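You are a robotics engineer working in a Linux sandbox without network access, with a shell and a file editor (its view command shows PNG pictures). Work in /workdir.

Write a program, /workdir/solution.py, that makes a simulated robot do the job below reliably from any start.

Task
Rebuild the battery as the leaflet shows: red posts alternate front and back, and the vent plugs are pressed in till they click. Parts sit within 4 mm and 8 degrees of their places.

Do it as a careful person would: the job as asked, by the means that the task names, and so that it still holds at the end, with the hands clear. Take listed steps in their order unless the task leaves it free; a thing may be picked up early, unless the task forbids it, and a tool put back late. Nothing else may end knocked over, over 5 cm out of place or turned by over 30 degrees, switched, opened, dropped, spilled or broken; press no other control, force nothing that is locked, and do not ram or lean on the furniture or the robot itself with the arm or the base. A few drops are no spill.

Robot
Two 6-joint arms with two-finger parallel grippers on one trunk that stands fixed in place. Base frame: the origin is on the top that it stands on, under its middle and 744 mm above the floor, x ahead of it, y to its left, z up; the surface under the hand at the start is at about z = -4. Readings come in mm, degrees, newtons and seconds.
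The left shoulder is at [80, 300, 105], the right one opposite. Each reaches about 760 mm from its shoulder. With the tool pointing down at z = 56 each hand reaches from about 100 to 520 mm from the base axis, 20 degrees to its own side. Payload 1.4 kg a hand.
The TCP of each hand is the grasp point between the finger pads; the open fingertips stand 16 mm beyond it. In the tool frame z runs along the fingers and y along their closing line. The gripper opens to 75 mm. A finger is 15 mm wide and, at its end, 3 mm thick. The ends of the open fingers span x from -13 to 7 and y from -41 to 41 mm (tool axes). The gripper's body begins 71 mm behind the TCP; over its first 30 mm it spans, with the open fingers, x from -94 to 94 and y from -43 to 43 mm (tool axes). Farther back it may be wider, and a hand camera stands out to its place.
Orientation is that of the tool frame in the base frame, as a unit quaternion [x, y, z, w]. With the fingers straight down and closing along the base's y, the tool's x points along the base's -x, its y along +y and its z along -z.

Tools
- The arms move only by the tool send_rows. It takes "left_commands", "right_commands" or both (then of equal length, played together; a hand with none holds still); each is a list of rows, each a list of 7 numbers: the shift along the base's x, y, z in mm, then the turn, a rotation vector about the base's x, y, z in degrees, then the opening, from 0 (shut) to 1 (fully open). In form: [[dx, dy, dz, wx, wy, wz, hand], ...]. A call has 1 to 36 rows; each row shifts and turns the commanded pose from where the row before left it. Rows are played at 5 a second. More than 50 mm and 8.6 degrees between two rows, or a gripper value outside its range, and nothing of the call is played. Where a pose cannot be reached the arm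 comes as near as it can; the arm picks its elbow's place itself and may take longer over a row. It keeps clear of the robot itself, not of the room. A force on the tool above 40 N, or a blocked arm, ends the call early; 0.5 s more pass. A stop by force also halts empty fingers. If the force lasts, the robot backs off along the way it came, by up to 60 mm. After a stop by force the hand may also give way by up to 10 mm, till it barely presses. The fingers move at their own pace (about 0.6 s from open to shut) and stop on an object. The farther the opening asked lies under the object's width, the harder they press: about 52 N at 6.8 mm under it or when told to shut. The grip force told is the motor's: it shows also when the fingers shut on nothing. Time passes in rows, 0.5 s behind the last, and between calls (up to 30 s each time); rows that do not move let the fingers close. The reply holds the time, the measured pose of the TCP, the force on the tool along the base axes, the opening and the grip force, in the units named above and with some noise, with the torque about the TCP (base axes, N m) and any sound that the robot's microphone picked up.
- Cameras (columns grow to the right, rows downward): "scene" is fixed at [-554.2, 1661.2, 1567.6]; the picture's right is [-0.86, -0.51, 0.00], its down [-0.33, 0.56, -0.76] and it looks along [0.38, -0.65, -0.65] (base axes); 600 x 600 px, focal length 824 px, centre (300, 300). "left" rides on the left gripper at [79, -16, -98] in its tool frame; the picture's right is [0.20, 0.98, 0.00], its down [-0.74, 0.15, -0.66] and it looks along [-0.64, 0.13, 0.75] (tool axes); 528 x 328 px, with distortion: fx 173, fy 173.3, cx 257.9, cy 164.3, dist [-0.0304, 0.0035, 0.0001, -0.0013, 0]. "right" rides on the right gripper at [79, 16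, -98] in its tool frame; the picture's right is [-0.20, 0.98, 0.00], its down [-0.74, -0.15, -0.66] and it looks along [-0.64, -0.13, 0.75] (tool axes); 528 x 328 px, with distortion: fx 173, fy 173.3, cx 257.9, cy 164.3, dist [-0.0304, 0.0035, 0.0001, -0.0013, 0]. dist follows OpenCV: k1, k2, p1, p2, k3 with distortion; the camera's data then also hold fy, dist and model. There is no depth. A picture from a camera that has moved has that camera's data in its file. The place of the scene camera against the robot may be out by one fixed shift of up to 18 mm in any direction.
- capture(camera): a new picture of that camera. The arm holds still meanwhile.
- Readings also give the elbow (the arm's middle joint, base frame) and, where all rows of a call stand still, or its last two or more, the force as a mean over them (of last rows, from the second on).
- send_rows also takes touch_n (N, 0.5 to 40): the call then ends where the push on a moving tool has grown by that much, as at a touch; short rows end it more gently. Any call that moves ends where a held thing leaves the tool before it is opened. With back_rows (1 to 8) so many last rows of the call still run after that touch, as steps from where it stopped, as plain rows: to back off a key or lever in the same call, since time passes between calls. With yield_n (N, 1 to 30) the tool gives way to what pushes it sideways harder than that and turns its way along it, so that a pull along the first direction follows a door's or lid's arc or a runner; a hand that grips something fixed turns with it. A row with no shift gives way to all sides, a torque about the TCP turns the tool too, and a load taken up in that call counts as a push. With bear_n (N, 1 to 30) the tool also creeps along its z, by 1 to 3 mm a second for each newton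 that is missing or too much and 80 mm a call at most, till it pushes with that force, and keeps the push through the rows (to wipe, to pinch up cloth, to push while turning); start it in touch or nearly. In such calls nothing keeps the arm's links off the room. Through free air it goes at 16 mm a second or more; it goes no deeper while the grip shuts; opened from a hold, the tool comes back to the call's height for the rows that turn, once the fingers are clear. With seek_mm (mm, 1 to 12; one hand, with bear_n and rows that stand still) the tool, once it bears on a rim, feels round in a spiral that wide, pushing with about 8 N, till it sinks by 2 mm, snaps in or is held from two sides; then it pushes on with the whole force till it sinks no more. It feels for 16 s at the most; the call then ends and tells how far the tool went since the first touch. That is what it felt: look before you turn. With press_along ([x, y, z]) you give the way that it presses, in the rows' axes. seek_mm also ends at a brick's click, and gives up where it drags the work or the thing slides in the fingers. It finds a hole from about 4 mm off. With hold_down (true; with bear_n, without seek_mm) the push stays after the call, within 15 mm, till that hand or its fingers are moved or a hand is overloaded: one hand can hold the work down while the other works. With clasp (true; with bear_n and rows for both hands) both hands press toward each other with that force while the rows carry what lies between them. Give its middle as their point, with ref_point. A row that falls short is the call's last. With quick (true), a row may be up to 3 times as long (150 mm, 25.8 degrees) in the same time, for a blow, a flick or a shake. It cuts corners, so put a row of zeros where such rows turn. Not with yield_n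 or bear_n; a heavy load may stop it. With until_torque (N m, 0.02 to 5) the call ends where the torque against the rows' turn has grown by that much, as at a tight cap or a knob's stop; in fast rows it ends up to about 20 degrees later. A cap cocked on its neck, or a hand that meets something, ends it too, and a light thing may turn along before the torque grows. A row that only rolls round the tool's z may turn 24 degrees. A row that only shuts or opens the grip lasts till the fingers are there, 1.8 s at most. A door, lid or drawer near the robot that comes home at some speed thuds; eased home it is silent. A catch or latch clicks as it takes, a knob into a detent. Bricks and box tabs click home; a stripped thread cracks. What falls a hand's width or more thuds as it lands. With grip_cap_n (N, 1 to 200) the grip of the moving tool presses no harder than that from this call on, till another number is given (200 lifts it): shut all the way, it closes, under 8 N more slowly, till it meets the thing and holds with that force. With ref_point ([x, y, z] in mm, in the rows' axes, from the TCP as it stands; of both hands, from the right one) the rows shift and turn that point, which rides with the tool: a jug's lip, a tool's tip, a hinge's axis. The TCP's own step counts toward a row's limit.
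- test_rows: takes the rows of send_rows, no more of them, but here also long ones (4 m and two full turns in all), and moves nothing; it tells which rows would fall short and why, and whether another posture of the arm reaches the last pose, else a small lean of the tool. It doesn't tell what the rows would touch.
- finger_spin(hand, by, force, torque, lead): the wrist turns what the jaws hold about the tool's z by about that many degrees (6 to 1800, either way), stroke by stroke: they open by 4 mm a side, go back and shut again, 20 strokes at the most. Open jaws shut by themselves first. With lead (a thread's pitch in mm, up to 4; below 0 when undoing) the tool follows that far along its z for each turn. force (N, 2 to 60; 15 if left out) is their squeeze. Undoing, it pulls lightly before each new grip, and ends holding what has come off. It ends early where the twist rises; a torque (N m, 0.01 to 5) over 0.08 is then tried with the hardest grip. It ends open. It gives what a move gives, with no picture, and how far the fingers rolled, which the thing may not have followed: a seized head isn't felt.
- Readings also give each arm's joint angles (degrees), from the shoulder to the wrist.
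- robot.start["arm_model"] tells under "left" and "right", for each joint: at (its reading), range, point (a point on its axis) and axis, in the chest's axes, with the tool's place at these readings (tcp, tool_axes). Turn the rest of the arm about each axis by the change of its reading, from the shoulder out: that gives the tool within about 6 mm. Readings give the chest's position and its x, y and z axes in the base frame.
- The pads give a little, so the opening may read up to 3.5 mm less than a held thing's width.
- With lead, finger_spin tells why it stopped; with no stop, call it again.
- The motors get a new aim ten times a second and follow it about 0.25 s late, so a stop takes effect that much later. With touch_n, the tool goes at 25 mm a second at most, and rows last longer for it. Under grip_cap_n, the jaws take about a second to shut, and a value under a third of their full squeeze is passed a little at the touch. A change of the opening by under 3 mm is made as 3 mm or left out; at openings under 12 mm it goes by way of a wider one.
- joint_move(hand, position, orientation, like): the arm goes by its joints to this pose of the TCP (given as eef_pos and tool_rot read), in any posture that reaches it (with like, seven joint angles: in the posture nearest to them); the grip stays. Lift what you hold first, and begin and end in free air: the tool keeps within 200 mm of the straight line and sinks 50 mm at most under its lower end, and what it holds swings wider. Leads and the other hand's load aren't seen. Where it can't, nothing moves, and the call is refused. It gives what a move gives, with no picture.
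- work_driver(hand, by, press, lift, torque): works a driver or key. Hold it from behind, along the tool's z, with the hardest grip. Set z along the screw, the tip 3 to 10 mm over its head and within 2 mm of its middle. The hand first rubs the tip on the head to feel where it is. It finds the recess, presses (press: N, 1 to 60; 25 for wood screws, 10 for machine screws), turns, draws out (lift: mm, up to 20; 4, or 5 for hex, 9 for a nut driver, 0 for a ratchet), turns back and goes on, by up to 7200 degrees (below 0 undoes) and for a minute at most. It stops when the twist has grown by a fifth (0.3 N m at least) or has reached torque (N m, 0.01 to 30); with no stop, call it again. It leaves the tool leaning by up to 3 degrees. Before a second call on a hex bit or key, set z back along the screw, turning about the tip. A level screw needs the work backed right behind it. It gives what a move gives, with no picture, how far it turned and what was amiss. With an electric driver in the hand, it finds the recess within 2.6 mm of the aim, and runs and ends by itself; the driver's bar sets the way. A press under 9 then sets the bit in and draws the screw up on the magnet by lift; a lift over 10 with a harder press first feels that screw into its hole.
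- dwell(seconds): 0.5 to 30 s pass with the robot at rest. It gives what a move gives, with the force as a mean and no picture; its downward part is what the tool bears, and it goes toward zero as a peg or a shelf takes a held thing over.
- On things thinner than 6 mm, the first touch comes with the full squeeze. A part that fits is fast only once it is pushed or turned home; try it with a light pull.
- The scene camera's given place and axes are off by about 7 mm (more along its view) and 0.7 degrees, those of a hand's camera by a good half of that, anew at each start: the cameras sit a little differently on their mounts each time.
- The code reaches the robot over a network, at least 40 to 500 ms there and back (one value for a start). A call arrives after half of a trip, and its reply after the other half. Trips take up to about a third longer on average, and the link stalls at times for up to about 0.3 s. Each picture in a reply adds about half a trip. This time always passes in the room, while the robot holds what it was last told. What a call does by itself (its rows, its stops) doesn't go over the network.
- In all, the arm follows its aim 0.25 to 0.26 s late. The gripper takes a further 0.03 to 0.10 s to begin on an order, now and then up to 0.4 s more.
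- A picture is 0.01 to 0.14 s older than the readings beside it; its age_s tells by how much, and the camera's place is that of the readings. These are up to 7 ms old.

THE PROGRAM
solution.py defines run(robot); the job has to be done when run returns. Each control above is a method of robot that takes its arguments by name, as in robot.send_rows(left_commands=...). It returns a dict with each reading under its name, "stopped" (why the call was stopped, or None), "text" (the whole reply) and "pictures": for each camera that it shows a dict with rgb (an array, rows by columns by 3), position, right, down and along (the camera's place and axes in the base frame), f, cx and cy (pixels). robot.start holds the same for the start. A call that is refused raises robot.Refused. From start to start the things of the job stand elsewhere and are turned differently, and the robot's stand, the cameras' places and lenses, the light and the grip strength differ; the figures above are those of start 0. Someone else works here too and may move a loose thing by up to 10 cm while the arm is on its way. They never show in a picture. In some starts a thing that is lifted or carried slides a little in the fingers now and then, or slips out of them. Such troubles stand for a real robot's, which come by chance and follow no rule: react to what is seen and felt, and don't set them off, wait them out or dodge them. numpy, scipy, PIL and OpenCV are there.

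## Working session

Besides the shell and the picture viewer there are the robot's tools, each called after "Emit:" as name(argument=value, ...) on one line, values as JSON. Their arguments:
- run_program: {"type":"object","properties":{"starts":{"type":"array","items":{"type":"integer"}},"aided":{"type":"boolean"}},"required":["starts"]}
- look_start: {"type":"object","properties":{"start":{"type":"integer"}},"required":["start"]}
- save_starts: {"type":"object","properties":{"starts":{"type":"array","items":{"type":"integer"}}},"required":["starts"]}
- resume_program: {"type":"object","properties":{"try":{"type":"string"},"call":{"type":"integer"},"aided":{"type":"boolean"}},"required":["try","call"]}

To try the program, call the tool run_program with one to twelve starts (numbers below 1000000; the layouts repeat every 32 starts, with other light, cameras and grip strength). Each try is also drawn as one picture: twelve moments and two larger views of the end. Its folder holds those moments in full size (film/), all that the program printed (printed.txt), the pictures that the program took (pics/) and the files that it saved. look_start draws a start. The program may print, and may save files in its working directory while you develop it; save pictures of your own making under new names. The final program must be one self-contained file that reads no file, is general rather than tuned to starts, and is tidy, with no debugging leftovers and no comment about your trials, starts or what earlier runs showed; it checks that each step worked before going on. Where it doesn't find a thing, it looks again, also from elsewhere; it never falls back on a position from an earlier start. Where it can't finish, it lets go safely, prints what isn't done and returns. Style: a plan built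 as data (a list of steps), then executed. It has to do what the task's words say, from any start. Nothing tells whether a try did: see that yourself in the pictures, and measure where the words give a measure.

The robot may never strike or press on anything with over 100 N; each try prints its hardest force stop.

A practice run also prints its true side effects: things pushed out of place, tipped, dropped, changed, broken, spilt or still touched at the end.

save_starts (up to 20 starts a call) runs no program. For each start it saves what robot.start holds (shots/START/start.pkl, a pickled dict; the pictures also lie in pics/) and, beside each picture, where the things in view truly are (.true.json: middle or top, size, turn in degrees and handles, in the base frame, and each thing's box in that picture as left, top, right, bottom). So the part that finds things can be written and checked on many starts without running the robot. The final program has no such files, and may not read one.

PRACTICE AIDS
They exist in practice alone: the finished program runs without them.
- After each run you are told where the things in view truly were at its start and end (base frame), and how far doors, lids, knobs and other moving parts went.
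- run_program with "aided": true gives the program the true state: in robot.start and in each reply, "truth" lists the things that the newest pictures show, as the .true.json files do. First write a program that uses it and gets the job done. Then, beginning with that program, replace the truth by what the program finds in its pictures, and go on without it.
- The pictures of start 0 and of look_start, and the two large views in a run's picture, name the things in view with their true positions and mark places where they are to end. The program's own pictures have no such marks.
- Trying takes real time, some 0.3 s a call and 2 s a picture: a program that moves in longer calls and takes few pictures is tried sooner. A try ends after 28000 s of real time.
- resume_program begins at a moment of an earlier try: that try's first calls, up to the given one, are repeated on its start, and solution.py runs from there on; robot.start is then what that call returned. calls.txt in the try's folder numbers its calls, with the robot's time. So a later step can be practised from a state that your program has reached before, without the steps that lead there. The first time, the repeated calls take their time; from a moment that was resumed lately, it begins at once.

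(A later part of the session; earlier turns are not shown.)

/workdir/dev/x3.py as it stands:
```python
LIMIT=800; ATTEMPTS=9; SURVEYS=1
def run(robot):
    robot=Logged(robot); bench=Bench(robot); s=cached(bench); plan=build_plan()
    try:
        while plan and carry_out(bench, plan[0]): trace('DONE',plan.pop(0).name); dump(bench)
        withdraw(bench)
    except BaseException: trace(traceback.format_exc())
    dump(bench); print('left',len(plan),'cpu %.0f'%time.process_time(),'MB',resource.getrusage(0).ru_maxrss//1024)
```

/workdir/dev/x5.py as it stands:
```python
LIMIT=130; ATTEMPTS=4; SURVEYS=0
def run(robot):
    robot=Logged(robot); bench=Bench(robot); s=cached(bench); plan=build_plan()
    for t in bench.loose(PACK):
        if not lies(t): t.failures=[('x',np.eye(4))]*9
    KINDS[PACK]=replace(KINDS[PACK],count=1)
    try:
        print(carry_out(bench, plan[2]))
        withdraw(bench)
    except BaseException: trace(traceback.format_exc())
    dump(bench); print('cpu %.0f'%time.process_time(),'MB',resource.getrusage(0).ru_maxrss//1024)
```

View /workdir/view/a.png

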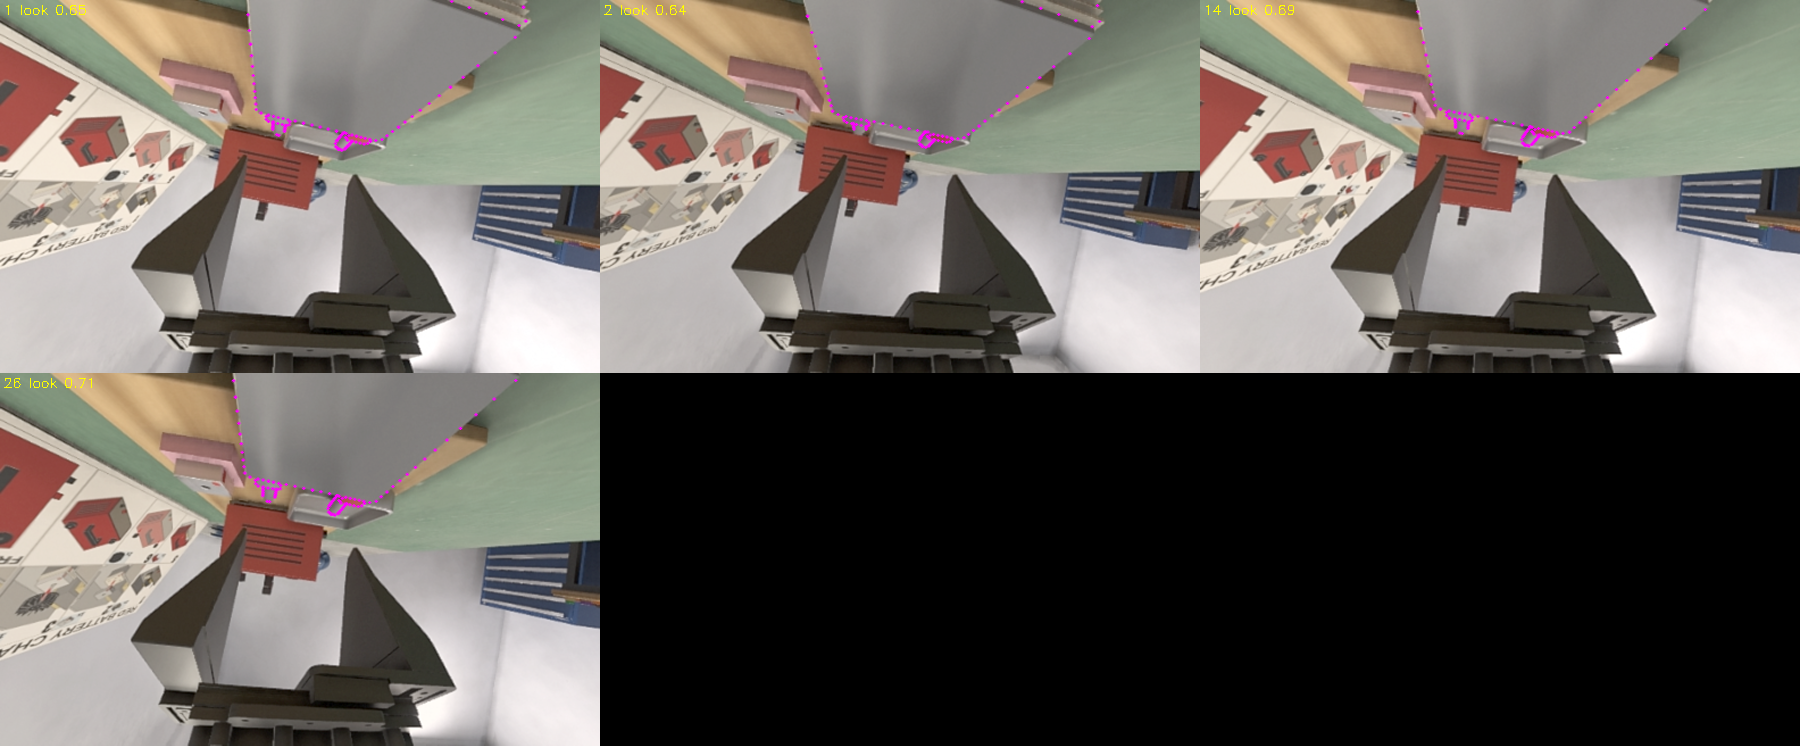

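```bash
cd /workdir/dev; wc -l src/*.py harness.py x3.py x5.py; cat src/a_geometry.py src/b_camera.py src/c_shapes.py
```

```text
   173 src/a_geometry.py
   256 src/b_camera.py
   228 src/c_shapes.py
   231 src/d_arm.py
   150 src/e_fit.py
   267 src/f_scene.py
    57 src/g_world.py
   359 src/h_plan.py
    27 src/i_steps.py
   145 src/j_bench.py
   277 src/k_job.py
    46 harness.py
     8 x3.py
    11 x5.py
  2235 total
"""Rebuilds the battery: six plate packs, the lid, five links, six vent plugs and the plus cover.

Both hand cameras first survey the bench. The survey calibrates the arms and yields a model of the
bench and its parts. The plan, a list of steps, is then carried out: each part is looked at, taken,
measured in the fingers, set in its place and checked there.
"""
from contextlib import suppress
from copy import copy
from dataclasses import dataclass, field, replace

import cv2
import numpy as np
from scipy import ndimage, sparse
from scipy.sparse.csgraph import connected_components
from scipy.spatial import ConvexHull
from scipy.spatial.transform import Rotation

cv2.setNumThreads(1)

# --------------------------------------------------------------------------------------------------
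# Geometry and the arms' kinematics (mm and degrees; poses are 4 x 4 matrices in the base frame)
# --------------------------------------------------------------------------------------------------

SIDE = {"left": 1.0, "right": -1.0}
UP = np.array([0.0, 0.0, 1.0])
TOOL_DOWN = np.diag([-1.0, 1.0, -1.0])
UPPER_ARM, FOREARM, WRIST_DROP = 264.0, np.array([245.0, 0.0, 60.0]), 74.0
WRIST_TO_TCP = np.array([44.0, 0.0, 166.3])
JOINT_LOW = np.array([-140.0, -86.0, 30.0, -86.0, -86.0, -116.5])
JOINT_HIGH = np.array([140.0, 116.0, 173.0, 87.0, 86.0, 116.5])
HIGH = np.array([0.0, -5.0, 85.0, 80.0, 0.0, 0.0])
FULL_OPENING = 75.0
AREA = np.array([[-180.0, -900.0], [810.0, 990.0]])


def turn(axis, degrees):
    """Rotation matrices about a coordinate axis (0, 1 or 2), for one angle or an array of them."""
    angle = np.radians(degrees)
    i, j = (axis + 1) % 3, (axis + 2) % 3
    rot = np.zeros(np.shape(angle) + (3, 3))
    rot[..., axis, axis] = 1.0
    rot[..., i, i] = rot[..., j, j] = np.cos(angle)
    rot[..., j, i] = np.sin(angle)
    rot[..., i, j] = -rot[..., j, i]
    return rot


def pose(rot=np.eye(3), place=(0.0, 0.0, 0.0)):
    out = np.zeros(np.broadcast_shapes(np.shape(rot)[:-2], np.shape(place)[:-1]) + (4, 4))
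    out[..., :3, :3], out[..., :3, 3], out[..., 3, 3] = rot, place, 1.0
    return out


def shift(x=0.0, y=0.0, z=0.0):
    return pose(place=(x, y, z))


def lifted(frame, height):
    return pose(frame[..., :3, :3], frame[..., :3, 3] + np.multiply.outer(height, UP))


def inv(frame):
    return np.linalg.inv(frame)


def apply(frame, points):
    """Points (n x 3) given in a frame, or in each of several frames, in the outer axes."""
    return np.asarray(points) @ np.swapaxes(frame[..., :3, :3], -1, -2) + frame[..., None, :3, 3]


def norm(vectors):
    return np.sqrt(np.sum(np.square(vectors), axis=-1))


def unit(vectors):
    return vectors / np.maximum(norm(vectors), 1e-9)[..., None]


def wrap(degrees):
    return (degrees + 180.0) % 360.0 - 180.0


def heading(vector):
    return np.degrees(np.arctan2(vector[..., 1], vector[..., 0]))


def angle_between(a, b):
    return np.degrees(np.arccos(np.clip(np.sum(a * b, axis=-1), -1.0, 1.0)))


def to_rotvec(rot):
    return np.degrees(Rotation.from_matrix(rot).as_rotvec())


def from_rotvec(vector):
    return Rotation.from_rotvec(np.radians(vector)).as_matrix()


def nudged(frame, step):
    """The frame shifted and turned about its own origin by a 6-vector in base axes."""
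    step = np.asarray(step, float)
    return pose(from_rotvec(step[..., 3:]) @ frame[..., :3, :3], frame[..., :3, 3] + step[..., :3])


def difference(a, b):
    """The 6-vector that nudges frame b onto frame a."""
    turned = to_rotvec(a[..., :3, :3] @ np.swapaxes(b[..., :3, :3], -1, -2))
    return np.concatenate([a[..., :3, 3] - b[..., :3, 3], turned], axis=-1)


def cross_matrices(vectors):
    return np.cross(np.eye(3), vectors[..., None, :])


def arm_base(hand):
    return np.array([60.0, 300.0 * SIDE[hand], 105.0])


def arm_chain(hand, joints):
    """For joint angles (... x 6): a point on each joint's axis, the axes, and the tool's pose."""
    q = np.moveaxis(np.asarray(joints, float), -1, 0)
    swing = turn(2, q[0])
    shoulder = arm_base(hand) + 20.0 * swing[..., 0]
    elbow = shoulder + UPPER_ARM * (swing @ turn(1, q[1]))[..., 2]
    knuckle = elbow + swing @ turn(1, q[1] + q[2] - 90.0) @ FOREARM
    pitched = swing @ turn(1, q[1] + q[2] + q[3] - 180.0)
    wrist = knuckle - WRIST_DROP * pitched[..., 2]
    leaned = pitched @ turn(0, q[4])
    tool = leaned @ turn(2, q[5]) @ TOOL_DOWN
    points = [shoulder - 20.0 * swing[..., 0], shoulder, elbow, knuckle, wrist, wrist]
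    axes = [swing[..., 2], swing[..., 1], swing[..., 1], swing[..., 1], pitched[..., 0], leaned[..., 2]]
    return np.stack(points, -2), np.stack(axes, -2), pose(tool, wrist + tool @ WRIST_TO_TCP)


def forward(hand, joints):
    return arm_chain(hand, joints)[2]


def inverse(hand, tool):
    """Joint angles for one tool pose or an array of them; beyond the arm's length, those that come nearest."""
    rot = tool[..., :3, :3]
    wrist = tool[..., :3, 3] - rot @ WRIST_TO_TCP - arm_base(hand)
    swing = heading(wrist)
    rest = turn(2, -swing) @ rot @ TOOL_DOWN
    pitch = np.arctan2(rest[..., 0, 2], rest[..., 2, 2])
    lean = np.degrees(np.arcsin(np.clip(-rest[..., 1, 2], -1.0, 1.0)))
    roll = np.degrees(np.arctan2(rest[..., 1, 0], rest[..., 1, 1]))
    out = norm(wrist[..., :2]) - 20.0 + WRIST_DROP * np.sin(pitch)
    rise = wrist[..., 2] + WRIST_DROP * np.cos(pitch)
    fore = norm(FOREARM)
    span = np.clip(np.hypot(out, rise), 40.0, UPPER_ARM + fore - 3.0)
    shoulder = np.degrees(np.arctan2(out, rise)
                          - np.arccos((UPPER_ARM ** 2 + span ** 2 - fore ** 2) / (2 * UPPER_ARM * span)))
    elbow = 180.0 + np.degrees(np.arctan2(FOREARM[2], FOREARM[0])
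                               - np.arccos((UPPER_ARM ** 2 + fore ** 2 - span ** 2) / (2 * UPPER_ARM * fore)))
    return np.stack([swing, shoulder, elbow, np.degrees(pitch) + 180.0 - shoulder - elbow, lean, roll], -1)


def joint_margin(joints):
    """Degrees left to the nearest joint limit; far below zero where there is no solution."""
    return np.nan_to_num(np.minimum(joints - JOINT_LOW, JOINT_HIGH - joints), nan=-999.0).min(axis=-1)


def gravity_torques(points, axes, tool, load):
    """Torques (N m) of the links' weight, and of a load (kg) at the TCP, about the joints."""
    masses = np.array([1.24, 0.85, 0.46, 0.35, 0.7, load])
    shoulder, elbow, knuckle, wrist = (points[..., k, :] for k in (1, 2, 3, 4))
    centres = np.stack([(shoulder + elbow) / 2, (elbow + knuckle) / 2, (knuckle + 3 * wrist) / 4, wrist,
                        wrist + tool[..., :3, :3] @ [8.0, 0.0, 70.0], tool[..., :3, 3]], -2)
    carried = masses * (np.arange(6)[None, :] + 1 >= np.arange(6)[:, None])
    lever = carried @ centres - carried.sum(1)[:, None] * points
    return 0.00981 * (lever[..., 0] * axes[..., 1] - lever[..., 1] * axes[..., 0])


# --------------------------------------------------------------------------------------------------
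# Pictures and the calibration of the arms
# --------------------------------------------------------------------------------------------------


class View:
    """A picture of a hand camera, with the joint readings it was taken at and its true pose."""

    def __init__(self, hand, picture, calibration, load):
        self.hand, self.rgb, self.load = hand, np.asarray(picture["rgb"], np.uint8), load
        self.focal = np.array([picture["f"], picture.get("fy", picture["f"])])
        self.centre = np.array([picture["cx"], picture["cy"]])
        self.distortion = np.array(picture.get("dist", np.zeros(5)), float)
        self.joints = inverse(hand, told_camera_pose(picture) @ inv(calibration.told_mount))
        self.pose = calibration.true_tool(self.joints, load) @ calibration.mount
        self.clear = np.ones(self.rgb.shape[:2], np.uint8)
        self.light = bench_light(self.rgb)

    def project(self, points):
        """Pixel coordinates of points in the base frame."""
        local = (points - self.pose[:3, 3]) @ self.pose[:3, :3]
        depth = np.maximum(local[..., 2], 1e-3)
        x, y = local[..., 0] / depth, local[..., 1] / depth
        k1, k2, p1, p2, _ = self.distortion
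        r2 = np.minimum(x * x + y * y, 6.0)
        gain = 1.0 + r2 * (k1 + k2 * r2) + 2 * (p1 * np.clip(y, -3, 3) + p2 * np.clip(x, -3, 3))
        return np.stack([x * gain + p2 * r2, y * gain + p1 * r2], -1) * self.focal + self.centre

    def rays(self, pixels):
        """Unit directions, in the base frame, of the rays through pixels (n x 2)."""
        matrix = np.array([[self.focal[0], 0, self.centre[0]], [0, self.focal[1], self.centre[1]], [0, 0, 1]])
        flat = cv2.undistortPoints(np.asarray(pixels, float).reshape(-1, 1, 2), matrix, self.distortion)[:, 0]
        return unit(np.column_stack([flat, np.ones(len(flat))]) @ self.pose[:3, :3].T)


def told_camera_pose(picture):
    axes = np.column_stack([picture["right"], picture["down"], picture["along"]])
    return pose(Rotation.from_matrix(axes).as_matrix(), picture["position"])


def sample(image, pixels, how=cv2.INTER_LINEAR):
    """The image's values at pixel coordinates (... x 2); zero outside it."""
    flat = np.clip(pixels, -9, 9999).astype(np.float32).reshape(-1, 2)
    count = len(flat)
    padded = np.zeros(((count // 256 + 1) * 256, 2), np.float32)
    padded[:count] = flat
    values = cv2.remap(image, padded.reshape(-1, 256, 2), None, how)
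    return values.reshape((-1,) + image.shape[2:])[:count].reshape(pixels.shape[:-1] + image.shape[2:])


class Calibration:
    """How one arm's true joint angles and its camera's mount differ from what the robot tells."""

    SAG = np.array([0.0, 0.045, 0.08, 0.4, 0.9, 0.8])
    SPREAD = np.ravel([[3.0, 3.0, 3.0, 0.3, 0.3, 0.3],          # the camera's mount
                       [1.5, 1.5, 1.5, 3.0, 3.0, 3.0],          # the joints' zeros
                       [0.01, 0.05, 0.05, 0.4, 0.4, 0.4],       # their sag, in degrees for each N m
                       [15.0, 6.0, 6.0, 1.2, 1.2, 0.01]])       # the arm's foot

    def __init__(self, hand, start):
        model = start["arm_model"][hand]
        tool = pose(Rotation.from_matrix(np.transpose(model["tool_axes"])).as_matrix(), start[hand + "_eef_pos"])
        self.hand = hand
        self.told_mount = inv(tool) @ told_camera_pose(start["pictures"][hand])
        self.errors = np.zeros(len(self.SPREAD))

    @property
    def mount(self):
        return nudged(self.told_mount, self.errors[:6])

    @property
    def foot(self):
        base = pose(place=arm_base(self.hand))
        return nudged(base, self.errors[18:]) @ inv(base)

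    def joint_errors(self, joints, load):
        torques = gravity_torques(*arm_chain(self.hand, joints), load)
        return self.errors[6:12] + (self.SAG + self.errors[12:18]) * torques

    def true_tool(self, joints, load=0.0):
        return self.foot @ forward(self.hand, joints + self.joint_errors(joints, load))

    def links(self, joints):
        return apply(self.foot, link_balls(self.hand, joints + self.errors[6:12]))

    def reading_for(self, tool, load=0.0):
        """The joint readings at which the tool truly has this pose (or these)."""
        joints = inverse(self.hand, inv(self.foot) @ tool)
        return joints - self.joint_errors(joints - self.errors[6:12], load)

    def camera_and_slopes(self, view, slack):
        """The camera's pose, and how it moves with the errors and with the joints' slack in this view."""
        points, axes, tool = arm_chain(self.hand, view.joints + self.joint_errors(view.joints, view.load) + slack)
        torques = gravity_torques(points, axes, tool, view.load)
        points, axes, tool = apply(self.foot, points), axes @ self.foot[:3, :3].T, self.foot @ tool
        camera = tool @ self.mount
        by_foot = np.eye(6)
        by_foot[:3, 3:] = np.radians(cross_matrices(points[0] - camera[:3, 3]))
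        by_joint = np.vstack([np.radians(np.cross(axes, camera[:3, 3] - points)).T, axes.T])
        by_mount = np.kron(np.eye(2), tool[:3, :3])
        return camera, np.hstack([by_mount, by_joint, by_joint * torques, by_foot]), by_joint


def laid_flat(view, corner, size, cell, colours):
    """The picture's brightness on a grid on the bench (rows along y), and where it has these colours."""
    x, y = np.meshgrid(*(corner[k] + np.arange(size[k], dtype=np.float32) * cell for k in (0, 1)))
    pixels = view.project(np.stack([x, y, 0 * x], -1)).astype(np.float32)
    flat = cv2.remap(cv2.cvtColor(view.rgb, cv2.COLOR_RGB2GRAY), pixels, None, cv2.INTER_CUBIC,
                     borderMode=cv2.BORDER_REPLICATE)
    plain = colour_classes(cv2.blur(view.rgb, (3, 3)), view.light)[..., colours].sum(2) > 0.4
    plain = cv2.morphologyEx(view.clear * plain, cv2.MORPH_CLOSE, np.ones((4, 4)))
    return flat, cv2.remap(plain, pixels, None, cv2.INTER_NEAREST)


def bench_features(view, cell=1.8, half=210):
    """SIFT features of the bench and its boards: their places and descriptors."""
    corner = view.pose[:2, 3] - half * cell
    flat, usable = laid_flat(view, corner, (2 * half, 2 * half), cell, [GREEN, WOOD])
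    sift = cv2.SIFT_create(0, contrastThreshold=0.004, enable_precise_upscale=True)
    keys = {key.pt: key for key in sift.detect(flat, cv2.erode(usable, np.ones((3, 3)))) if key.size < 14}
    keys = sorted(keys.values(), key=lambda key: -key.response)[:1000]
    if len(keys) < 10:
        return np.zeros((0, 3)), np.zeros((0, 128), np.float32)
    for key in keys:
        key.angle = 0.0
    keys, descriptors = sift.compute(flat, keys)
    places = np.array([key.pt for key in keys]) * cell + corner
    return np.column_stack([places, np.zeros(len(places))]), np.sqrt(descriptors / descriptors.sum(1, keepdims=True))


def match_features(a, b, rays_a, rays_b, reach):
    """Index pairs of features that look alike and agree with one relative pose of the two cameras."""
    none = np.zeros((0, 2), int)
    if min(len(rays_a), len(rays_b)) < 10:
        return none
    likeness = a[1] @ b[1].T
    first, second = np.arange(len(likeness)), likeness.argmax(1)
    best = likeness[first, second]
    mutual = likeness.max(0)[second] <= best
    likeness[first, second] = 0.0
    good = mutual & (best > 0.88) & (1 - best < 0.6 * (1 - likeness.max(1))) & (norm(a[0] - b[0][second]) < reach)
    first, second = first[good], second[good]
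    if len(first) < 12:
        return none
    _, agree = cv2.findEssentialMat(rays_a[first, :2] / rays_a[first, 2:], rays_b[second, :2] / rays_b[second, 2:],
                                    np.eye(3), cv2.USAC_FAST, 0.99, 0.006, 300)
    return none if agree is None or agree.sum() < 12 else np.column_stack([first, second])[agree.ravel() > 0]
< truncated lines 338-402 >
...rows = np.arange(len(view) + 1)
    places = None
    for scale in scales:
        slopes = np.zeros((len(views), 6, len(state)))
        for k, each in enumerate(views):
            own = slice(2 * size + 6 * k, 2 * size + 6 * k + 6)
            calibrations[each.hand].errors = state[block[each.hand]].copy()
            each.pose, slopes[k, :, block[each.hand]], slopes[k, :, own] = \
                calibrations[each.hand].camera_and_slopes(each, state[own])
        slopes = slopes.reshape(-1, len(state))
        cameras = np.array([each.pose for each in views])[view]
        seen = np.einsum("nij,nj->ni", cameras[:, :3, :3], ray)
        if scale > 4.0 or places is None:
            across = np.eye(3) - seen[:, :, None] * seen[:, None, :]
            left, right = np.tile(np.diag([1e-6, 1e-6, flatness ** -2]), (count, 1, 1)), np.zeros((count, 3, 1))
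            np.add.at(left, point, across)
            np.add.at(right, point, across @ cameras[:, :3, 3:])
            places = np.linalg.solve(left, right)[..., 0]
        offset = places[point] - cameras[:, :3, 3]
        toward = unit(offset)
        miss = 200.0 * norm(toward - seen)
        weight = (500.0 / np.sqrt(1.0 + (miss / scale) ** 2) / max(1.0, scale))[:, None, None]
        by_place = weight * (np.eye(3) - toward[:, :, None] * toward[:, None, :]) / norm(offset)[:, None, None]
        by_camera = np.concatenate([-by_place, weight * np.radians(cross_matrices(seen))], 2)
        residual = ((toward - seen) * weight[:, 0]).ravel()
        curvature = np.tile(np.diag([1e-3, 1e-3, flatness ** -2]), (count, 1, 1))
        np.add.at(curvature, point, by_place.transpose(0, 2, 1) @ by_place)
        softness = sparse.bsr_matrix((np.linalg.inv(curvature), np.arange(count), np.arange(count + 1))).tocsr()
        by_place = sparse.bsr_matrix((by_place, point, rows), (3 * len(view), 3 * count)).tocsr()
        by_camera = sparse.bsr_matrix((by_camera, view, rows), (3 * len(view), 6 * len(views))).tocsr()
        coupling, pull = by_camera.T @ by_place, by_place.T @ residual + (places * UP).ravel() / flatness ** 2
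        normal = slopes.T @ (by_camera.T @ by_camera - coupling @ softness @ coupling.T).toarray() @ slopes
        gradient = slopes.T @ (by_camera.T @ residual - coupling @ (softness @ pull))
        step = -np.linalg.solve(normal + np.diag(stiffness), gradient + stiffness * state)
        state += step
        places -= (softness @ (pull + coupling.T @ (slopes @ step))).reshape(-1, 3)
    adjust.debug = (state, miss, view, normal + np.diag(stiffness), places)  #DEV


def calibrate(views, calibrations):
    """Finds the arms' errors from views of the bench, and sets the views' poses."""
    adjust(views, calibrations, feature_tracks(views), (20.0, 10.0, 5.0, 3.0, 2.0, 1.0, 1.0, 0.6, 0.6, 0.6), 8.0)
    for _ in range(2):
        adjust(views, calibrations, patch_tracks(views), (2.0, 1.0, 0.5, 0.4, 0.4), 0.5)

# --------------------------------------------------------------------------------------------------
# Colours and the shapes of the parts
# --------------------------------------------------------------------------------------------------

GREEN, WOOD, YELLOW, RED, GREY, BLACK, WHITE, ANY = range(8)
BENCH_TINT = np.array([-0.23, 0.0, -0.17])


def ramp(value, low, high):
    return np.clip((value - low) / (high - low), 0.0, 1.0)


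def bench_light(rgb):
    """Log colour that a grey as bright as the bench has in this picture; None if little bench shows."""
    logs = np.log(cv2.blur(rgb, (3, 3))[::3, ::3].astype(np.float32) + 6.0).reshape(-1, 3)
    red, blue = logs[:, 0] - logs[:, 1], logs[:, 2] - logs[:, 1]
    green = (red < -0.1) & (blue < -0.05) & (red + blue < -0.27) & (red + blue > -0.6) & (logs[:, 1] > 3.9)
    return np.median(logs[green], axis=0) - BENCH_TINT if green.sum() > 400 else None


def colour_classes(rgb, light):
    """How well colours (... x 3) fit each of the classes, from 0 to 1."""
    logs = np.log(rgb.astype(np.float32) + 6.0) - light.astype(np.float32)
    level = logs[..., 1]
    red, blue = logs[..., 0] - level, logs[..., 2] - level
    lit = ramp(level, -1.9, -1.4)
    green = ramp(-red - 0.7 * blue, 0.13, 0.25) * ramp(-red, 0.06, 0.14) * ramp(blue, -0.5, -0.35) * lit
    yellow = ramp(-blue - 1.3 * np.maximum(red, 0.05), 0.2, 0.4) * lit
    reddish = ramp(red + 0.55 * np.minimum(blue, 0.0), 0.18, 0.42) * ramp(level + red, -1.5, -1.0)
    wood = ramp(red - blue, 0.28, 0.45) * ramp(red, 0.06, 0.16) * (1 - yellow) * (1 - reddish) * lit
    dull = (1 - green) * (1 - wood) * (1 - yellow) * (1 - reddish) * ramp(red - blue, -0.4, -0.22)
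    grey = dull * ramp(blue, -0.2, -0.1)
    black, white = ramp(-level, 0.75, 1.15), ramp(level, 0.25, 0.45)
    return np.stack([green, wood, yellow, reddish, grey * ramp(level, -1.5, -1.0), dull * black,
                     dull * white * ramp(red - blue, 0.0, 0.05), dull * lit], -1)


class Shape:
    """A rigid thing made of boxes and round pieces, with the edges and colours that show in pictures."""

    def __init__(self, spacing):
        self.spacing = spacing
        self.solids = np.zeros((0, 12, 4))
        self.edges = np.zeros((0, 14))
        self.rounds = np.zeros((0, 5))
        self.skin = np.zeros((0, 7))
        self.hulls, self.radius = [], 0.0

    def _steps(self, low, high, spacing=None):
        count = max(1, round(abs(high - low) / (spacing or self.spacing)))
        return low + (np.arange(count) + 0.5) * (high - low) / count

    def _add(self, table, *columns):
        count = max(len(np.atleast_2d(column)) for column in columns)
        rows = np.hstack([np.broadcast_to(c, (count, np.atleast_2d(c).shape[1])) for c in columns])
        setattr(self, table, np.vstack([getattr(self, table), rows]))

    def _spokes(self, radius):
        angles = self._steps(0.0, 2 * np.pi, min(self.spacing / radius, 0.6))
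        return np.column_stack([np.cos(angles), np.sin(angles), 0 * angles])

    def line(self, start, end, face, beyond, colour, darker=0):
        """An edge of a face; darker is 1 where it is darker beyond the edge, -1 where it is lighter."""
        start, along = np.array(start, float), np.subtract(end, start)
        self._add("edges", start + self._steps(0.0, norm(along))[:, None] * unit(along), unit(along), face, beyond,
                  colour, darker)

    def circle(self, centre, radius, colour, face=UP, hole=False):
        spokes = self._spokes(radius)
        self._add("edges", centre + radius * spokes, np.cross(UP, spokes), face, -spokes if hole else spokes,
                  colour, int(hole))
        if hole:
            self.skin = self.skin[norm(self.skin[:, :3] - centre) > radius + 0.5]

    def box(self, low, high, colours, edges=True):
        """A box; colours is one colour, or those of the faces across x, y and z."""
        ends, colours, axes = np.array([low, high], float), np.broadcast_to(colours, 3), np.eye(3)
        planes = np.column_stack([np.vstack([-axes, axes]), np.concatenate([-ends[0], ends[1]])])
        self.solids = np.vstack([self.solids, [np.tile(planes, (2, 1))]])
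        self.hulls.append(np.stack(np.meshgrid(*ends.T), -1).reshape(-1, 3))
        for a, b, c in ((0, 1, 2), (1, 2, 0), (2, 0, 1)):
            for i in (0, 1):
                face = (2 * i - 1) * axes[a]
                u, v = np.meshgrid(*(self._steps(*ends[:, k], 1.5 * self.spacing) for k in (b, c)))
                self._add("skin", ends[i, a] * axes[a] + u.reshape(-1, 1) * axes[b] + v.reshape(-1, 1) * axes[c],
                          face, colours[a])
                for j in (0, 1) if edges else ():
                    corner = ends[i, a] * axes[a] + ends[j, b] * axes[b]
                    self.line(corner + ends[0, c] * axes[c], corner + ends[1, c] * axes[c], face,
                              (2 * j - 1) * axes[b], max(colours[a], colours[b]))

    def round(self, x, y, low, high, radius, colour, top_radius=None, rims=(True, True)):
        """An upright cylinder or cone; rims tells whether its lower and upper rim show as edges."""
        top_radius = radius if top_radius is None else top_radius
        slope = (radius - top_radius) / (high - low)
        sides = unit(turn(2, np.arange(10) * 36.0)[..., 0] + slope * UP)
        planes = np.column_stack([sides, sides @ [x, y, low] + 0.97 * radius * norm(sides[:, :2])])
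        self.solids = np.vstack([self.solids, [np.vstack([planes, [0, 0, -1, -low], [0, 0, 1, high]])]])
        spokes = self._spokes(radius)
        self.hulls.append(np.vstack([[x, y, low] + radius * spokes, [x, y, high] + top_radius * spokes]))
        for z in self._steps(low, high, 0.7 * self.spacing):
            self._add("rounds", [x, y, z], radius - slope * (z - low), colour)
        for z in self._steps(low, high):
            self._add("skin", [x, y, z] + (radius - slope * (z - low)) * spokes[::2], spokes[::2], colour)
        for z, size, face, shows in ((low, radius, -UP, rims[0]), (high, top_radius, UP, rims[1])):
            self._add("skin", [x, y, z] + 0.8 * size * spokes[::2], face, colour)
            if shows:
                self.circle(np.array([x, y, z]), size, colour, face)

    def wedge(self, corners):
        """A solid with eight corners that only hides what is behind it."""
        self.solids = np.vstack([self.solids, [np.resize(ConvexHull(corners).equations * [1, 1, 1, -1], (12, 4))]])
        self.hulls.append(corners)
        self.radius = max(self.radius, norm(corners).max())

    def finish(self):
        """Drops the skin that lies inside the thing and notes its extent."""
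        lifted = self.skin[:, :3] + 0.5 * self.skin[:, 3:6]
        self.skin = self.skin[self.distance(lifted) > 0.0]
        points = np.vstack([self.skin[:, :3], self.edges[:, :3]])
        self.low, self.high, self.radius = points.min(0), points.max(0), norm(points).max()
        return self

    def distance(self, points):
        """A lower bound of how far points (n x 3, in the thing's axes) lie outside it."""
        return (points @ self.solids[:, :, :3].transpose(0, 2, 1) - self.solids[:, None, :, 3]).max(2).min(0)

    def hides(self, eye, points):
        """Which points cannot be seen from the eye because of this thing (all in its own axes)."""
        normals, offsets = self.solids[:, :, :3], self.solids[:, :, 3] - 0.4
        rate = (points - eye).astype(np.float32) @ normals.transpose(1, 2, 0).astype(np.float32)
        crossing = (offsets - normals @ eye).T[:, None, :].astype(np.float32) / np.where(rate == 0, 1e-9, rate)
        enter = np.where(rate < 0, crossing, 0.0).max(0)
        return (enter < np.minimum(np.where(rate >= 0, crossing, 1.0).min(0), 1.0)).any(1)

    def outline(self, eye):
        """Edge points that face the eye: places, tangents, outward directions, colours, darker flags."""
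        edges, rounds = self.edges, self.rounds
        sight = unit(eye - edges[:, :3])
        first, second = np.sum(sight * edges[:, 6:9], 1), np.sum(sight * edges[:, 9:12], 1)
        outward = (first[:, None] * edges[:, 9:12] * (first > 0)[:, None]
                   + np.where(first > 0, 0.0, second)[:, None] * edges[:, 6:9])
        shown = (first > 0.08) | ((second > 0.08) & (edges[:, 13] == 0))
        flat = (eye - rounds[:, :3]) * [1, 1, 0]
        near = np.minimum(rounds[:, 3] / np.maximum(norm(flat), 1e-6), 1.0)[:, None]
        side = np.sqrt(1 - near ** 2) * np.cross(UP, unit(flat))
        spokes = np.vstack([near * unit(flat) + side, near * unit(flat) - side])
        rounds = np.vstack([rounds, rounds])
        return (np.vstack([edges[shown, :3], rounds[:, :3] + rounds[:, 3:4] * spokes]),
                np.vstack([edges[shown, 3:6], np.broadcast_to(UP, spokes.shape)]),
                np.vstack([outward[shown], spokes]),
                np.concatenate([edges[shown, 12], rounds[:, 4]]).astype(int),
                np.concatenate([edges[shown, 13], np.zeros(len(rounds))]))



PITCH, POST_OFFSET, CASE_HEIGHT, PACK_DEPTH = 29.0, 25.0, 90.0, 29.5
CELLS = (np.arange(6) - 2.5) * PITCH


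def pack_shape():
    """A plate pack standing on end, its red post toward +y."""
    shape = Shape(5.0)
    shape.box((-11.5, -36.5, -54.0), (11.5, 36.5, 15.0), (GREY, ANY, ANY), edges=False)
    shape.box((-10.3, -37.8, -54.8), (10.3, 37.8, 17.0), ANY)
    shape.spacing = 3.0
    for y, colour in ((POST_OFFSET, RED), (-POST_OFFSET, GREY)):
        shape.box((-11.4, y - 7.0, 15.5), (11.4, y + 7.0, 22.3), colour)
        shape.round(0.0, y, 22.3, 52.5, 4.45, GREY, rims=(colour == RED, False))
        shape.round(0.0, y, 52.5, 55.0, 4.45, colour, 2.7, rims=(colour == RED, True))
    return shape.finish()


def lid_shape():
    shape = Shape(6.0)
    shape.box((-93.0, -46.5, -12.0), (93.0, 46.5, 2.0), GREY)
    for x in CELLS:
        shape.round(x, 0.0, 2.0, 12.0, 8.5, GREY)
        shape.circle(np.array([x, 0.0, 12.0]), 5.7, GREY, hole=True)
        for y in (-POST_OFFSET, POST_OFFSET):
            shape.circle(np.array([x, y, 2.0]), 5.8, GREY, hole=True)
    return shape.finish()


def link_shape():
    shape = Shape(2.5)
    shape.box((-9.0, -5.7, -5.2), (9.0, 5.7, 5.2), GREY, edges=False)
    for side in (-1.0, 1.0):
        shape.round(side * PITCH / 2, 0.0, -5.5, 5.5, 8.0, GREY)
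        for face in (-1.0, 1.0):
            shape.line((-9.0, 5.7 * side, 5.2 * face), (9.0, 5.7 * side, 5.2 * face), face * UP, (0, side, 0), GREY)
            shape.circle(np.array([side * PITCH / 2, 0.0, 5.5 * face]), 5.35, GREY, face * UP, hole=True)
    return shape.finish()


def plug_shape():
    shape = Shape(2.0)
    shape.round(0.0, 0.0, -1.3, 9.7, 8.9, YELLOW)
    shape.round(0.0, 0.0, -8.0, -1.3, 5.7, YELLOW, rims=(False, False))
    shape.round(0.0, 0.0, -10.5, -8.0, 4.6, YELLOW, 5.7, rims=(True, False))
    return shape.finish()


def cover_shape():
    shape = Shape(2.0)
    shape.round(0.0, 0.0, -10.5, 10.5, 8.9, RED)
    shape.circle(np.array([0.0, 0.0, -10.5]), 5.3, RED, -UP, hole=True)
    return shape.finish()


def case_shape():
    """The case, with its origin in the middle of its rim, cell 1 toward -x and the label toward -y."""
    shape = Shape(8.0)
    shape.box((-89.0, -43.0, -CASE_HEIGHT), (89.0, 43.0, 0.0), BLACK)
    for side in (-1.0, 1.0):
        for x in CELLS:
            shape.line((x + 13.0 * side, -39.0, 0.0), (x + 13.0 * side, 39.0, 0.0), UP, (-side, 0, 0), ANY, 1)
            shape.line((x - 13.0, 39.2 * side, 0.0), (x + 13.0, 39.2 * side, 0.0), UP, (0, -side, 0), ANY, 1)
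        shape.line((52.0 * side, -43.0, -62.0), (52.0 * side, -43.0, -23.3), (0, -1, 0), (side, 0, 0), YELLOW, 1)
        height = -42.7 + 19.4 * side
        shape.line((-52.0, -43.0, height), (52.0, -43.0, height), (0, -1, 0), side * UP, YELLOW, 1)
    x, y, z = shape.skin[:, :3].T
    shape.skin[(np.abs(x) < 52.0) & (y < -42.0) & (np.abs(z + 42.7) < 19.4), 6] = YELLOW
    return shape.finish()


PACK, LID, LINK, PLUG, COVER, CASE = pack_shape(), lid_shape(), link_shape(), plug_shape(), cover_shape(), case_shape()
```

```bash
cd /workdir/dev; cat src/d_arm.py
```

```text
# --------------------------------------------------------------------------------------------------
# The arms
# --------------------------------------------------------------------------------------------------

# Cross sections of a finger from its tip to its root: z, x of its back, x of its front, thickness.
FINGER = np.array([[14.0, -6.0, 6.5, 2.5], [-15.0, -35.0, 7.5, 7.0], [-39.0, -60.0, 7.5, 17.0],
                   [-54.0, -95.0, 7.5, 23.5], [-72.0, -95.0, 8.0, 23.5]])
# Balls that the robot keeps off its upper arm's axis: centre, radius, and the finger that each goes with.
GRIPPER_BALLS = np.array([[-75, 0, -70, 93, 0], [85, -22, -112, 67, 0], [-42, 0, -151, 80, 0], [-20, 0, -80, 88, 0],
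                          [-19, 0, -57, 94, 1], [-19, 0, -57, 94, -1]], float)
LINK_RADIUS = 48.0
DEAD_BAND = np.array([0.35, 0.65, 0.55, 0.5, 0.45, 0.35])   # degrees by which friction holds a joint back
STIFFNESS = np.array([1.4, 1.8, 1.4, 0.17, 0.17, 0.17])     # N m for each degree that a joint lags


def gripper_shape(opening):
    """The gripper's body and fingers in tool axes, as far as they hide things."""
    shape = Shape(0.0)
    shape.wedge(np.array([(x, y, z) for x in (-95.0, 9.0) for y in (-50.0, 50.0) for z in (-67.0, -130.0)]))
    for side in (-1.0, 1.0):
        sections = [[(x, side * (opening / 2 + y), z) for x in (back, front) for y in (0.0, thickness)]
                    for z, back, front, thickness in FINGER]
        for near, far in zip(sections, sections[1:]):
            shape.wedge(np.array(near + far))
    return shape


def link_balls(hand, joints):
    """Centres of balls of LINK_RADIUS that cover the arm from its shoulder to its wrist."""
    points, axes, _ = arm_chain(hand, joints)
    shoulder, elbow, knuckle, wrist = (points[..., k, None, :] for k in (1, 2, 3, 4))
    crook = elbow + 55.0 * unit(np.cross(knuckle - elbow, axes[..., 1, None, :]))
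    shares = np.linspace(0.0, 1.0, 8)[:, None]
    return np.concatenate([shoulder + shares * (elbow - shoulder), crook + shares * (knuckle - crook),
                           (knuckle + wrist) / 2, wrist, wrist + 48.0 * axes[..., 4, None, :]], -2)


def fold_margin(hand, joints, opening):
    """Degrees by which the elbow may yet bend before the robot keeps the gripper off the upper arm."""
    margin, bent = np.full(joints.shape[:-1], 20.0), joints[..., 2] > 112.0
    points, _, tools = arm_chain(hand, joints[bent])
    balls = apply(tools, GRIPPER_BALLS[:, :3] * [1, SIDE[hand], 1]) - points[:, 1, None]
    apart = (np.broadcast_to(opening, bent.shape)[bent] / 2 - 12.0)[:, None] * GRIPPER_BALLS[:, 4]
    balls, along = balls + apart[..., None] * tools[:, None, :3, 1], unit(points[:, 2] - points[:, 1])[:, None]
    gaps = norm(balls - along * np.maximum(np.sum(balls * along, -1, keepdims=True), 0.0)) - GRIPPER_BALLS[:, 3]
    margin[bent] = gaps.min(1) / 4.5
    return margin


class Mishap(Exception):
    """Something did not go as planned."""


class Arm:
    """One arm with its camera. Paths are lists of the joint readings wanted, one for each row."""

    def __init__(self, robot, hand):
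        self.robot, self.hand = robot, hand
        self.calibration = Calibration(hand, robot.start)
        self.opening, self.load, self.held, self.bias = FULL_OPENING, 0.0, np.eye(4), np.zeros(6)
        self.light, self.clicked, self.partner = np.log([110.0, 110.0, 110.0]), False, None
        self.note(robot.start)
        self.aim, self.command, self.adrift = self.joints, forward(hand, self.joints), False

    def note(self, reply):
        hand = self.hand
        told = pose(Rotation.from_quat(reply[hand + "_tool_rot"]).as_matrix(), reply[hand + "_eef_pos"])
        self.joints, self.width = inverse(hand, told), reply[hand + "_grip_width"]
        self.holding = self.opening == 0.0 and self.width > 4.0 and reply[hand + "_grip_force"] > 8.0
        self.clicked |= any(sound in reply.get("text", "") for sound in ("snap", "click"))
        if interruption(reply):
            self.aim, self.command, self.adrift = self.joints, told, True

    def tool_at(self, joints):
        return self.calibration.true_tool(joints, self.load)

    @property
    def tool(self):
        return self.tool_at(self.joints)

    @property
    def target(self):
        return self.tool_at(self.aim)

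    @property
    def miss(self):
        return difference(self.target, self.tool)

    def joints_for(self, tool):
        return self.calibration.reading_for(tool, self.load)

    def eased(self, tools, opening, spare):
        """These poses (n x 4 x 4), tilted outward where the arm is stretched or the wrist at its stop,
        and shifted outward where the arm is folded too far, till so many degrees are to spare."""
        outward = unit((tools[:, :3, 3] - arm_base(self.hand)) * [1, 1, 0])
        for _ in range(20):
            joints = self.joints_for(tools)
            strained = np.minimum(joints[:, 2:3] - JOINT_LOW[2], JOINT_HIGH[3] - joints[:, 3:4]) < spare
            folded = fold_margin(self.hand, joints, opening)[:, None] < spare
            if not (strained | folded).any():
                break
            tools = nudged(tools, np.hstack([3.0 * outward * folded, 1.5 * np.cross(outward, UP) * strained]))
        return tools

    def near(self, tools):
        """Joint readings for a pose or several, eased as far as need be."""
        eased = self.eased(np.reshape(tools, (-1, 4, 4)), max(self.opening, self.width), 0.3)
        return self.joints_for(eased.reshape(tools.shape))

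    def leaning(self, joints, newtons):
        """How far beyond these readings the soft joints must be sent to push the held part up so hard."""
        points, axes, tool = arm_chain(self.hand, joints)
        return 0.001 * newtons * np.cross(axes, apply(tool, self.held[None, :3, 3]) - points)[..., 2] / STIFFNESS

    def rows_along(self, path):
        sent = np.clip(path + self.bias + self.leaning(path, 9.81 * self.load), JOINT_LOW - 2.0, JOINT_HIGH + 2.0)
        commands = forward(self.hand, sent)
        steps = difference(commands, np.concatenate([[self.command], commands[:-1]]))
        pieces = np.maximum(norm(steps[:, :3]) / 49.0, norm(steps[:, 3:]) / 8.4).astype(int) + 1
        self.aim, self.command = path[-1], commands[-1]
        return np.repeat(steps / pieces[:, None], pieces, 0)

    def play(self, path, **options):
        play_together({self: np.asarray(path)}, **options)

    def line(self, tool, stride):
        """The path straight to a pose, in steps of at most stride mm."""
        step = difference(tool, self.target)
        count = int(max(norm(step[:3]), 4.0 * norm(step[3:])) / stride) + 1
        return unbroken(self.aim, self.near(nudged(self.target, np.outer(np.arange(1, count + 1) / count, step))))

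    def creep(self, tool, stride):
        """Goes straight to a pose while a tremor keeps the joints' friction from bending the way."""
        path = self.line(tool, stride)
        sizes = np.append(np.ones(len(path)), [1.5, 1.3, 1.0, 0.7, 0.0])
        self.play(np.vstack([path, [path[-1]] * 5]) + tremor(sizes))

    def settle(self, tool, tolerance):
        """Comes to rest at a pose in free air: a fading tremor, and what is still missed goes into the bias."""
        path = self.line(tool, 25.0)
        for gain in (0.7, 0.5, 0.4):
            self.play(np.vstack([path, path[-1] + tremor([2.0, 1.7, 1.4, 1.1, 0.85, 0.6, 0.0])]))
            path, miss = path[-1:], self.miss
            trace('   settle', miss, self.aim - self.joints)  #DEV
            if max(norm(miss[:3] * [1, 1, 0.6]), 0.8 * norm(miss[3:])) < tolerance:
                break
            self.bias = np.clip(self.bias + gain * (self.aim - self.joints), -2.0, 2.0)

    def grip(self, opening, newtons=200.0):
        self.opening = opening
        self.play([self.aim] * 2, grip_cap_n=newtons)

    def press(self, newtons):
        """Pushes the held part straight down, by degrees up to this force, and eases off at a click."""
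        rest = self.aim
        for force in np.linspace(0.0, newtons, round(newtons / 6.0) + 1)[1:]:
            self.play(rest + self.leaning(rest, -force) + tremor([1.0, 1.0, 0.0]))
            trace('   press', force, difference(self.tool, self.tool_at(rest)), self.robot.last[self.hand + '_wrist_force'], self.clicked)  #DEV
            if self.clicked:
                break
        self.play(np.linspace(self.aim, rest, 4)[1:])

    def regain_command(self):
        """After a stop the robot's own aim is unknown; a move to a full pose sets it anew."""
        if self.adrift:
            here = forward(self.hand, self.joints)
            with suppress(self.robot.Refused):
                reply = self.robot.joint_move(hand=self.hand, position=here[:3, 3].tolist(),
                                              orientation=Rotation.from_matrix(here[:3, :3]).as_quat().tolist())
                self.adrift, self.aim, self.command = False, self.joints, here
                self.take_reply(reply)

    def take_reply(self, reply):
        for arm in (self, self.partner):
            arm.note(reply)
        if interruption(reply):
            raise Mishap(interruption(reply))


def interruption(reply):
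    """Why a call was cut short, if it was."""
    if "out of reach" in reply.get("text", ""):
        return "the arm fell short"
    return (reply.get("stopped") or "").split(";")[0]


def unbroken(start, path):
    """The path up to where it jumps."""
    path = np.vstack([start, path])
    path = path[np.logical_and.accumulate(np.abs(np.diff(path, axis=0, prepend=path[:1])).max(1) < 30.0)]
    return path[1:] if len(path) > 1 else path


def tremor(sizes):
    """Joint offsets that alternate from row to row, in units of the play that friction leaves."""
    return np.outer((-1.0) ** np.arange(len(sizes), 0, -1) * sizes, DEAD_BAND * [1, 1, -1, 1, 1, 1])


def play_together(paths, **options):
    """Takes the arms along their paths."""
    leader, steps = next(iter(paths)), {arm: arm.rows_along(path) for arm, path in paths.items()}
    rows = {arm: np.zeros((max(map(len, steps.values())), 7)) for arm in paths}
    for arm, table in rows.items():
        table[:len(steps[arm]), :6], table[:, 6] = steps[arm], min(arm.opening / FULL_OPENING, 1.0)
    for first in range(0, len(table), 36):
        commands = {arm.hand + "_commands": table[first:first + 36].tolist() for arm, table in rows.items()}
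        leader.take_reply(leader.robot.send_rows(**commands, **options))


def joint_line(start, end, stride=40.0):
    """Joint readings from start (left out) to end, in steps of at most stride mm at the tool."""
    shares = np.linspace(0.0, 1.0, 41)
    tools = forward("left", start + shares[:, None] * (end - start))
    steps = difference(tools[1:], tools[:-1])
    way = np.cumsum(np.append(0.0, np.maximum(norm(steps[:, :3]), 5.8 * norm(steps[:, 3:])) + 1e-6))
    marks = np.linspace(0.0, way[-1], int(way[-1] / stride) + 2)[1:]
    return start + np.interp(marks, way, shares)[:, None] * (end - start)


def mask_robot(view, tool, opening, balls):
    """Marks the pixels of the view that its own gripper, or an arm's balls, may cover."""
    height, width = view.clear.shape
    rays = view.rays(np.mgrid[1.5:width:4, 1.5:height:4].T.reshape(-1, 2))
    centres = balls - view.pose[:3, 3]
    covered = (rays @ centres.T > np.sqrt(np.maximum(norm(centres) ** 2 - LINK_RADIUS ** 2, 1.0))).any(1)
    covered = cv2.resize(covered.reshape(-1, len(range(2, width, 4))).astype(np.uint8), (width, height))
    for corners in gripper_shape(opening).hulls:
        cv2.fillConvexPoly(covered, cv2.convexHull(np.round(view.project(apply(tool, corners))).astype(np.int32)), 1)
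    view.clear = 1 - cv2.dilate(covered, np.ones((5, 5)))
```

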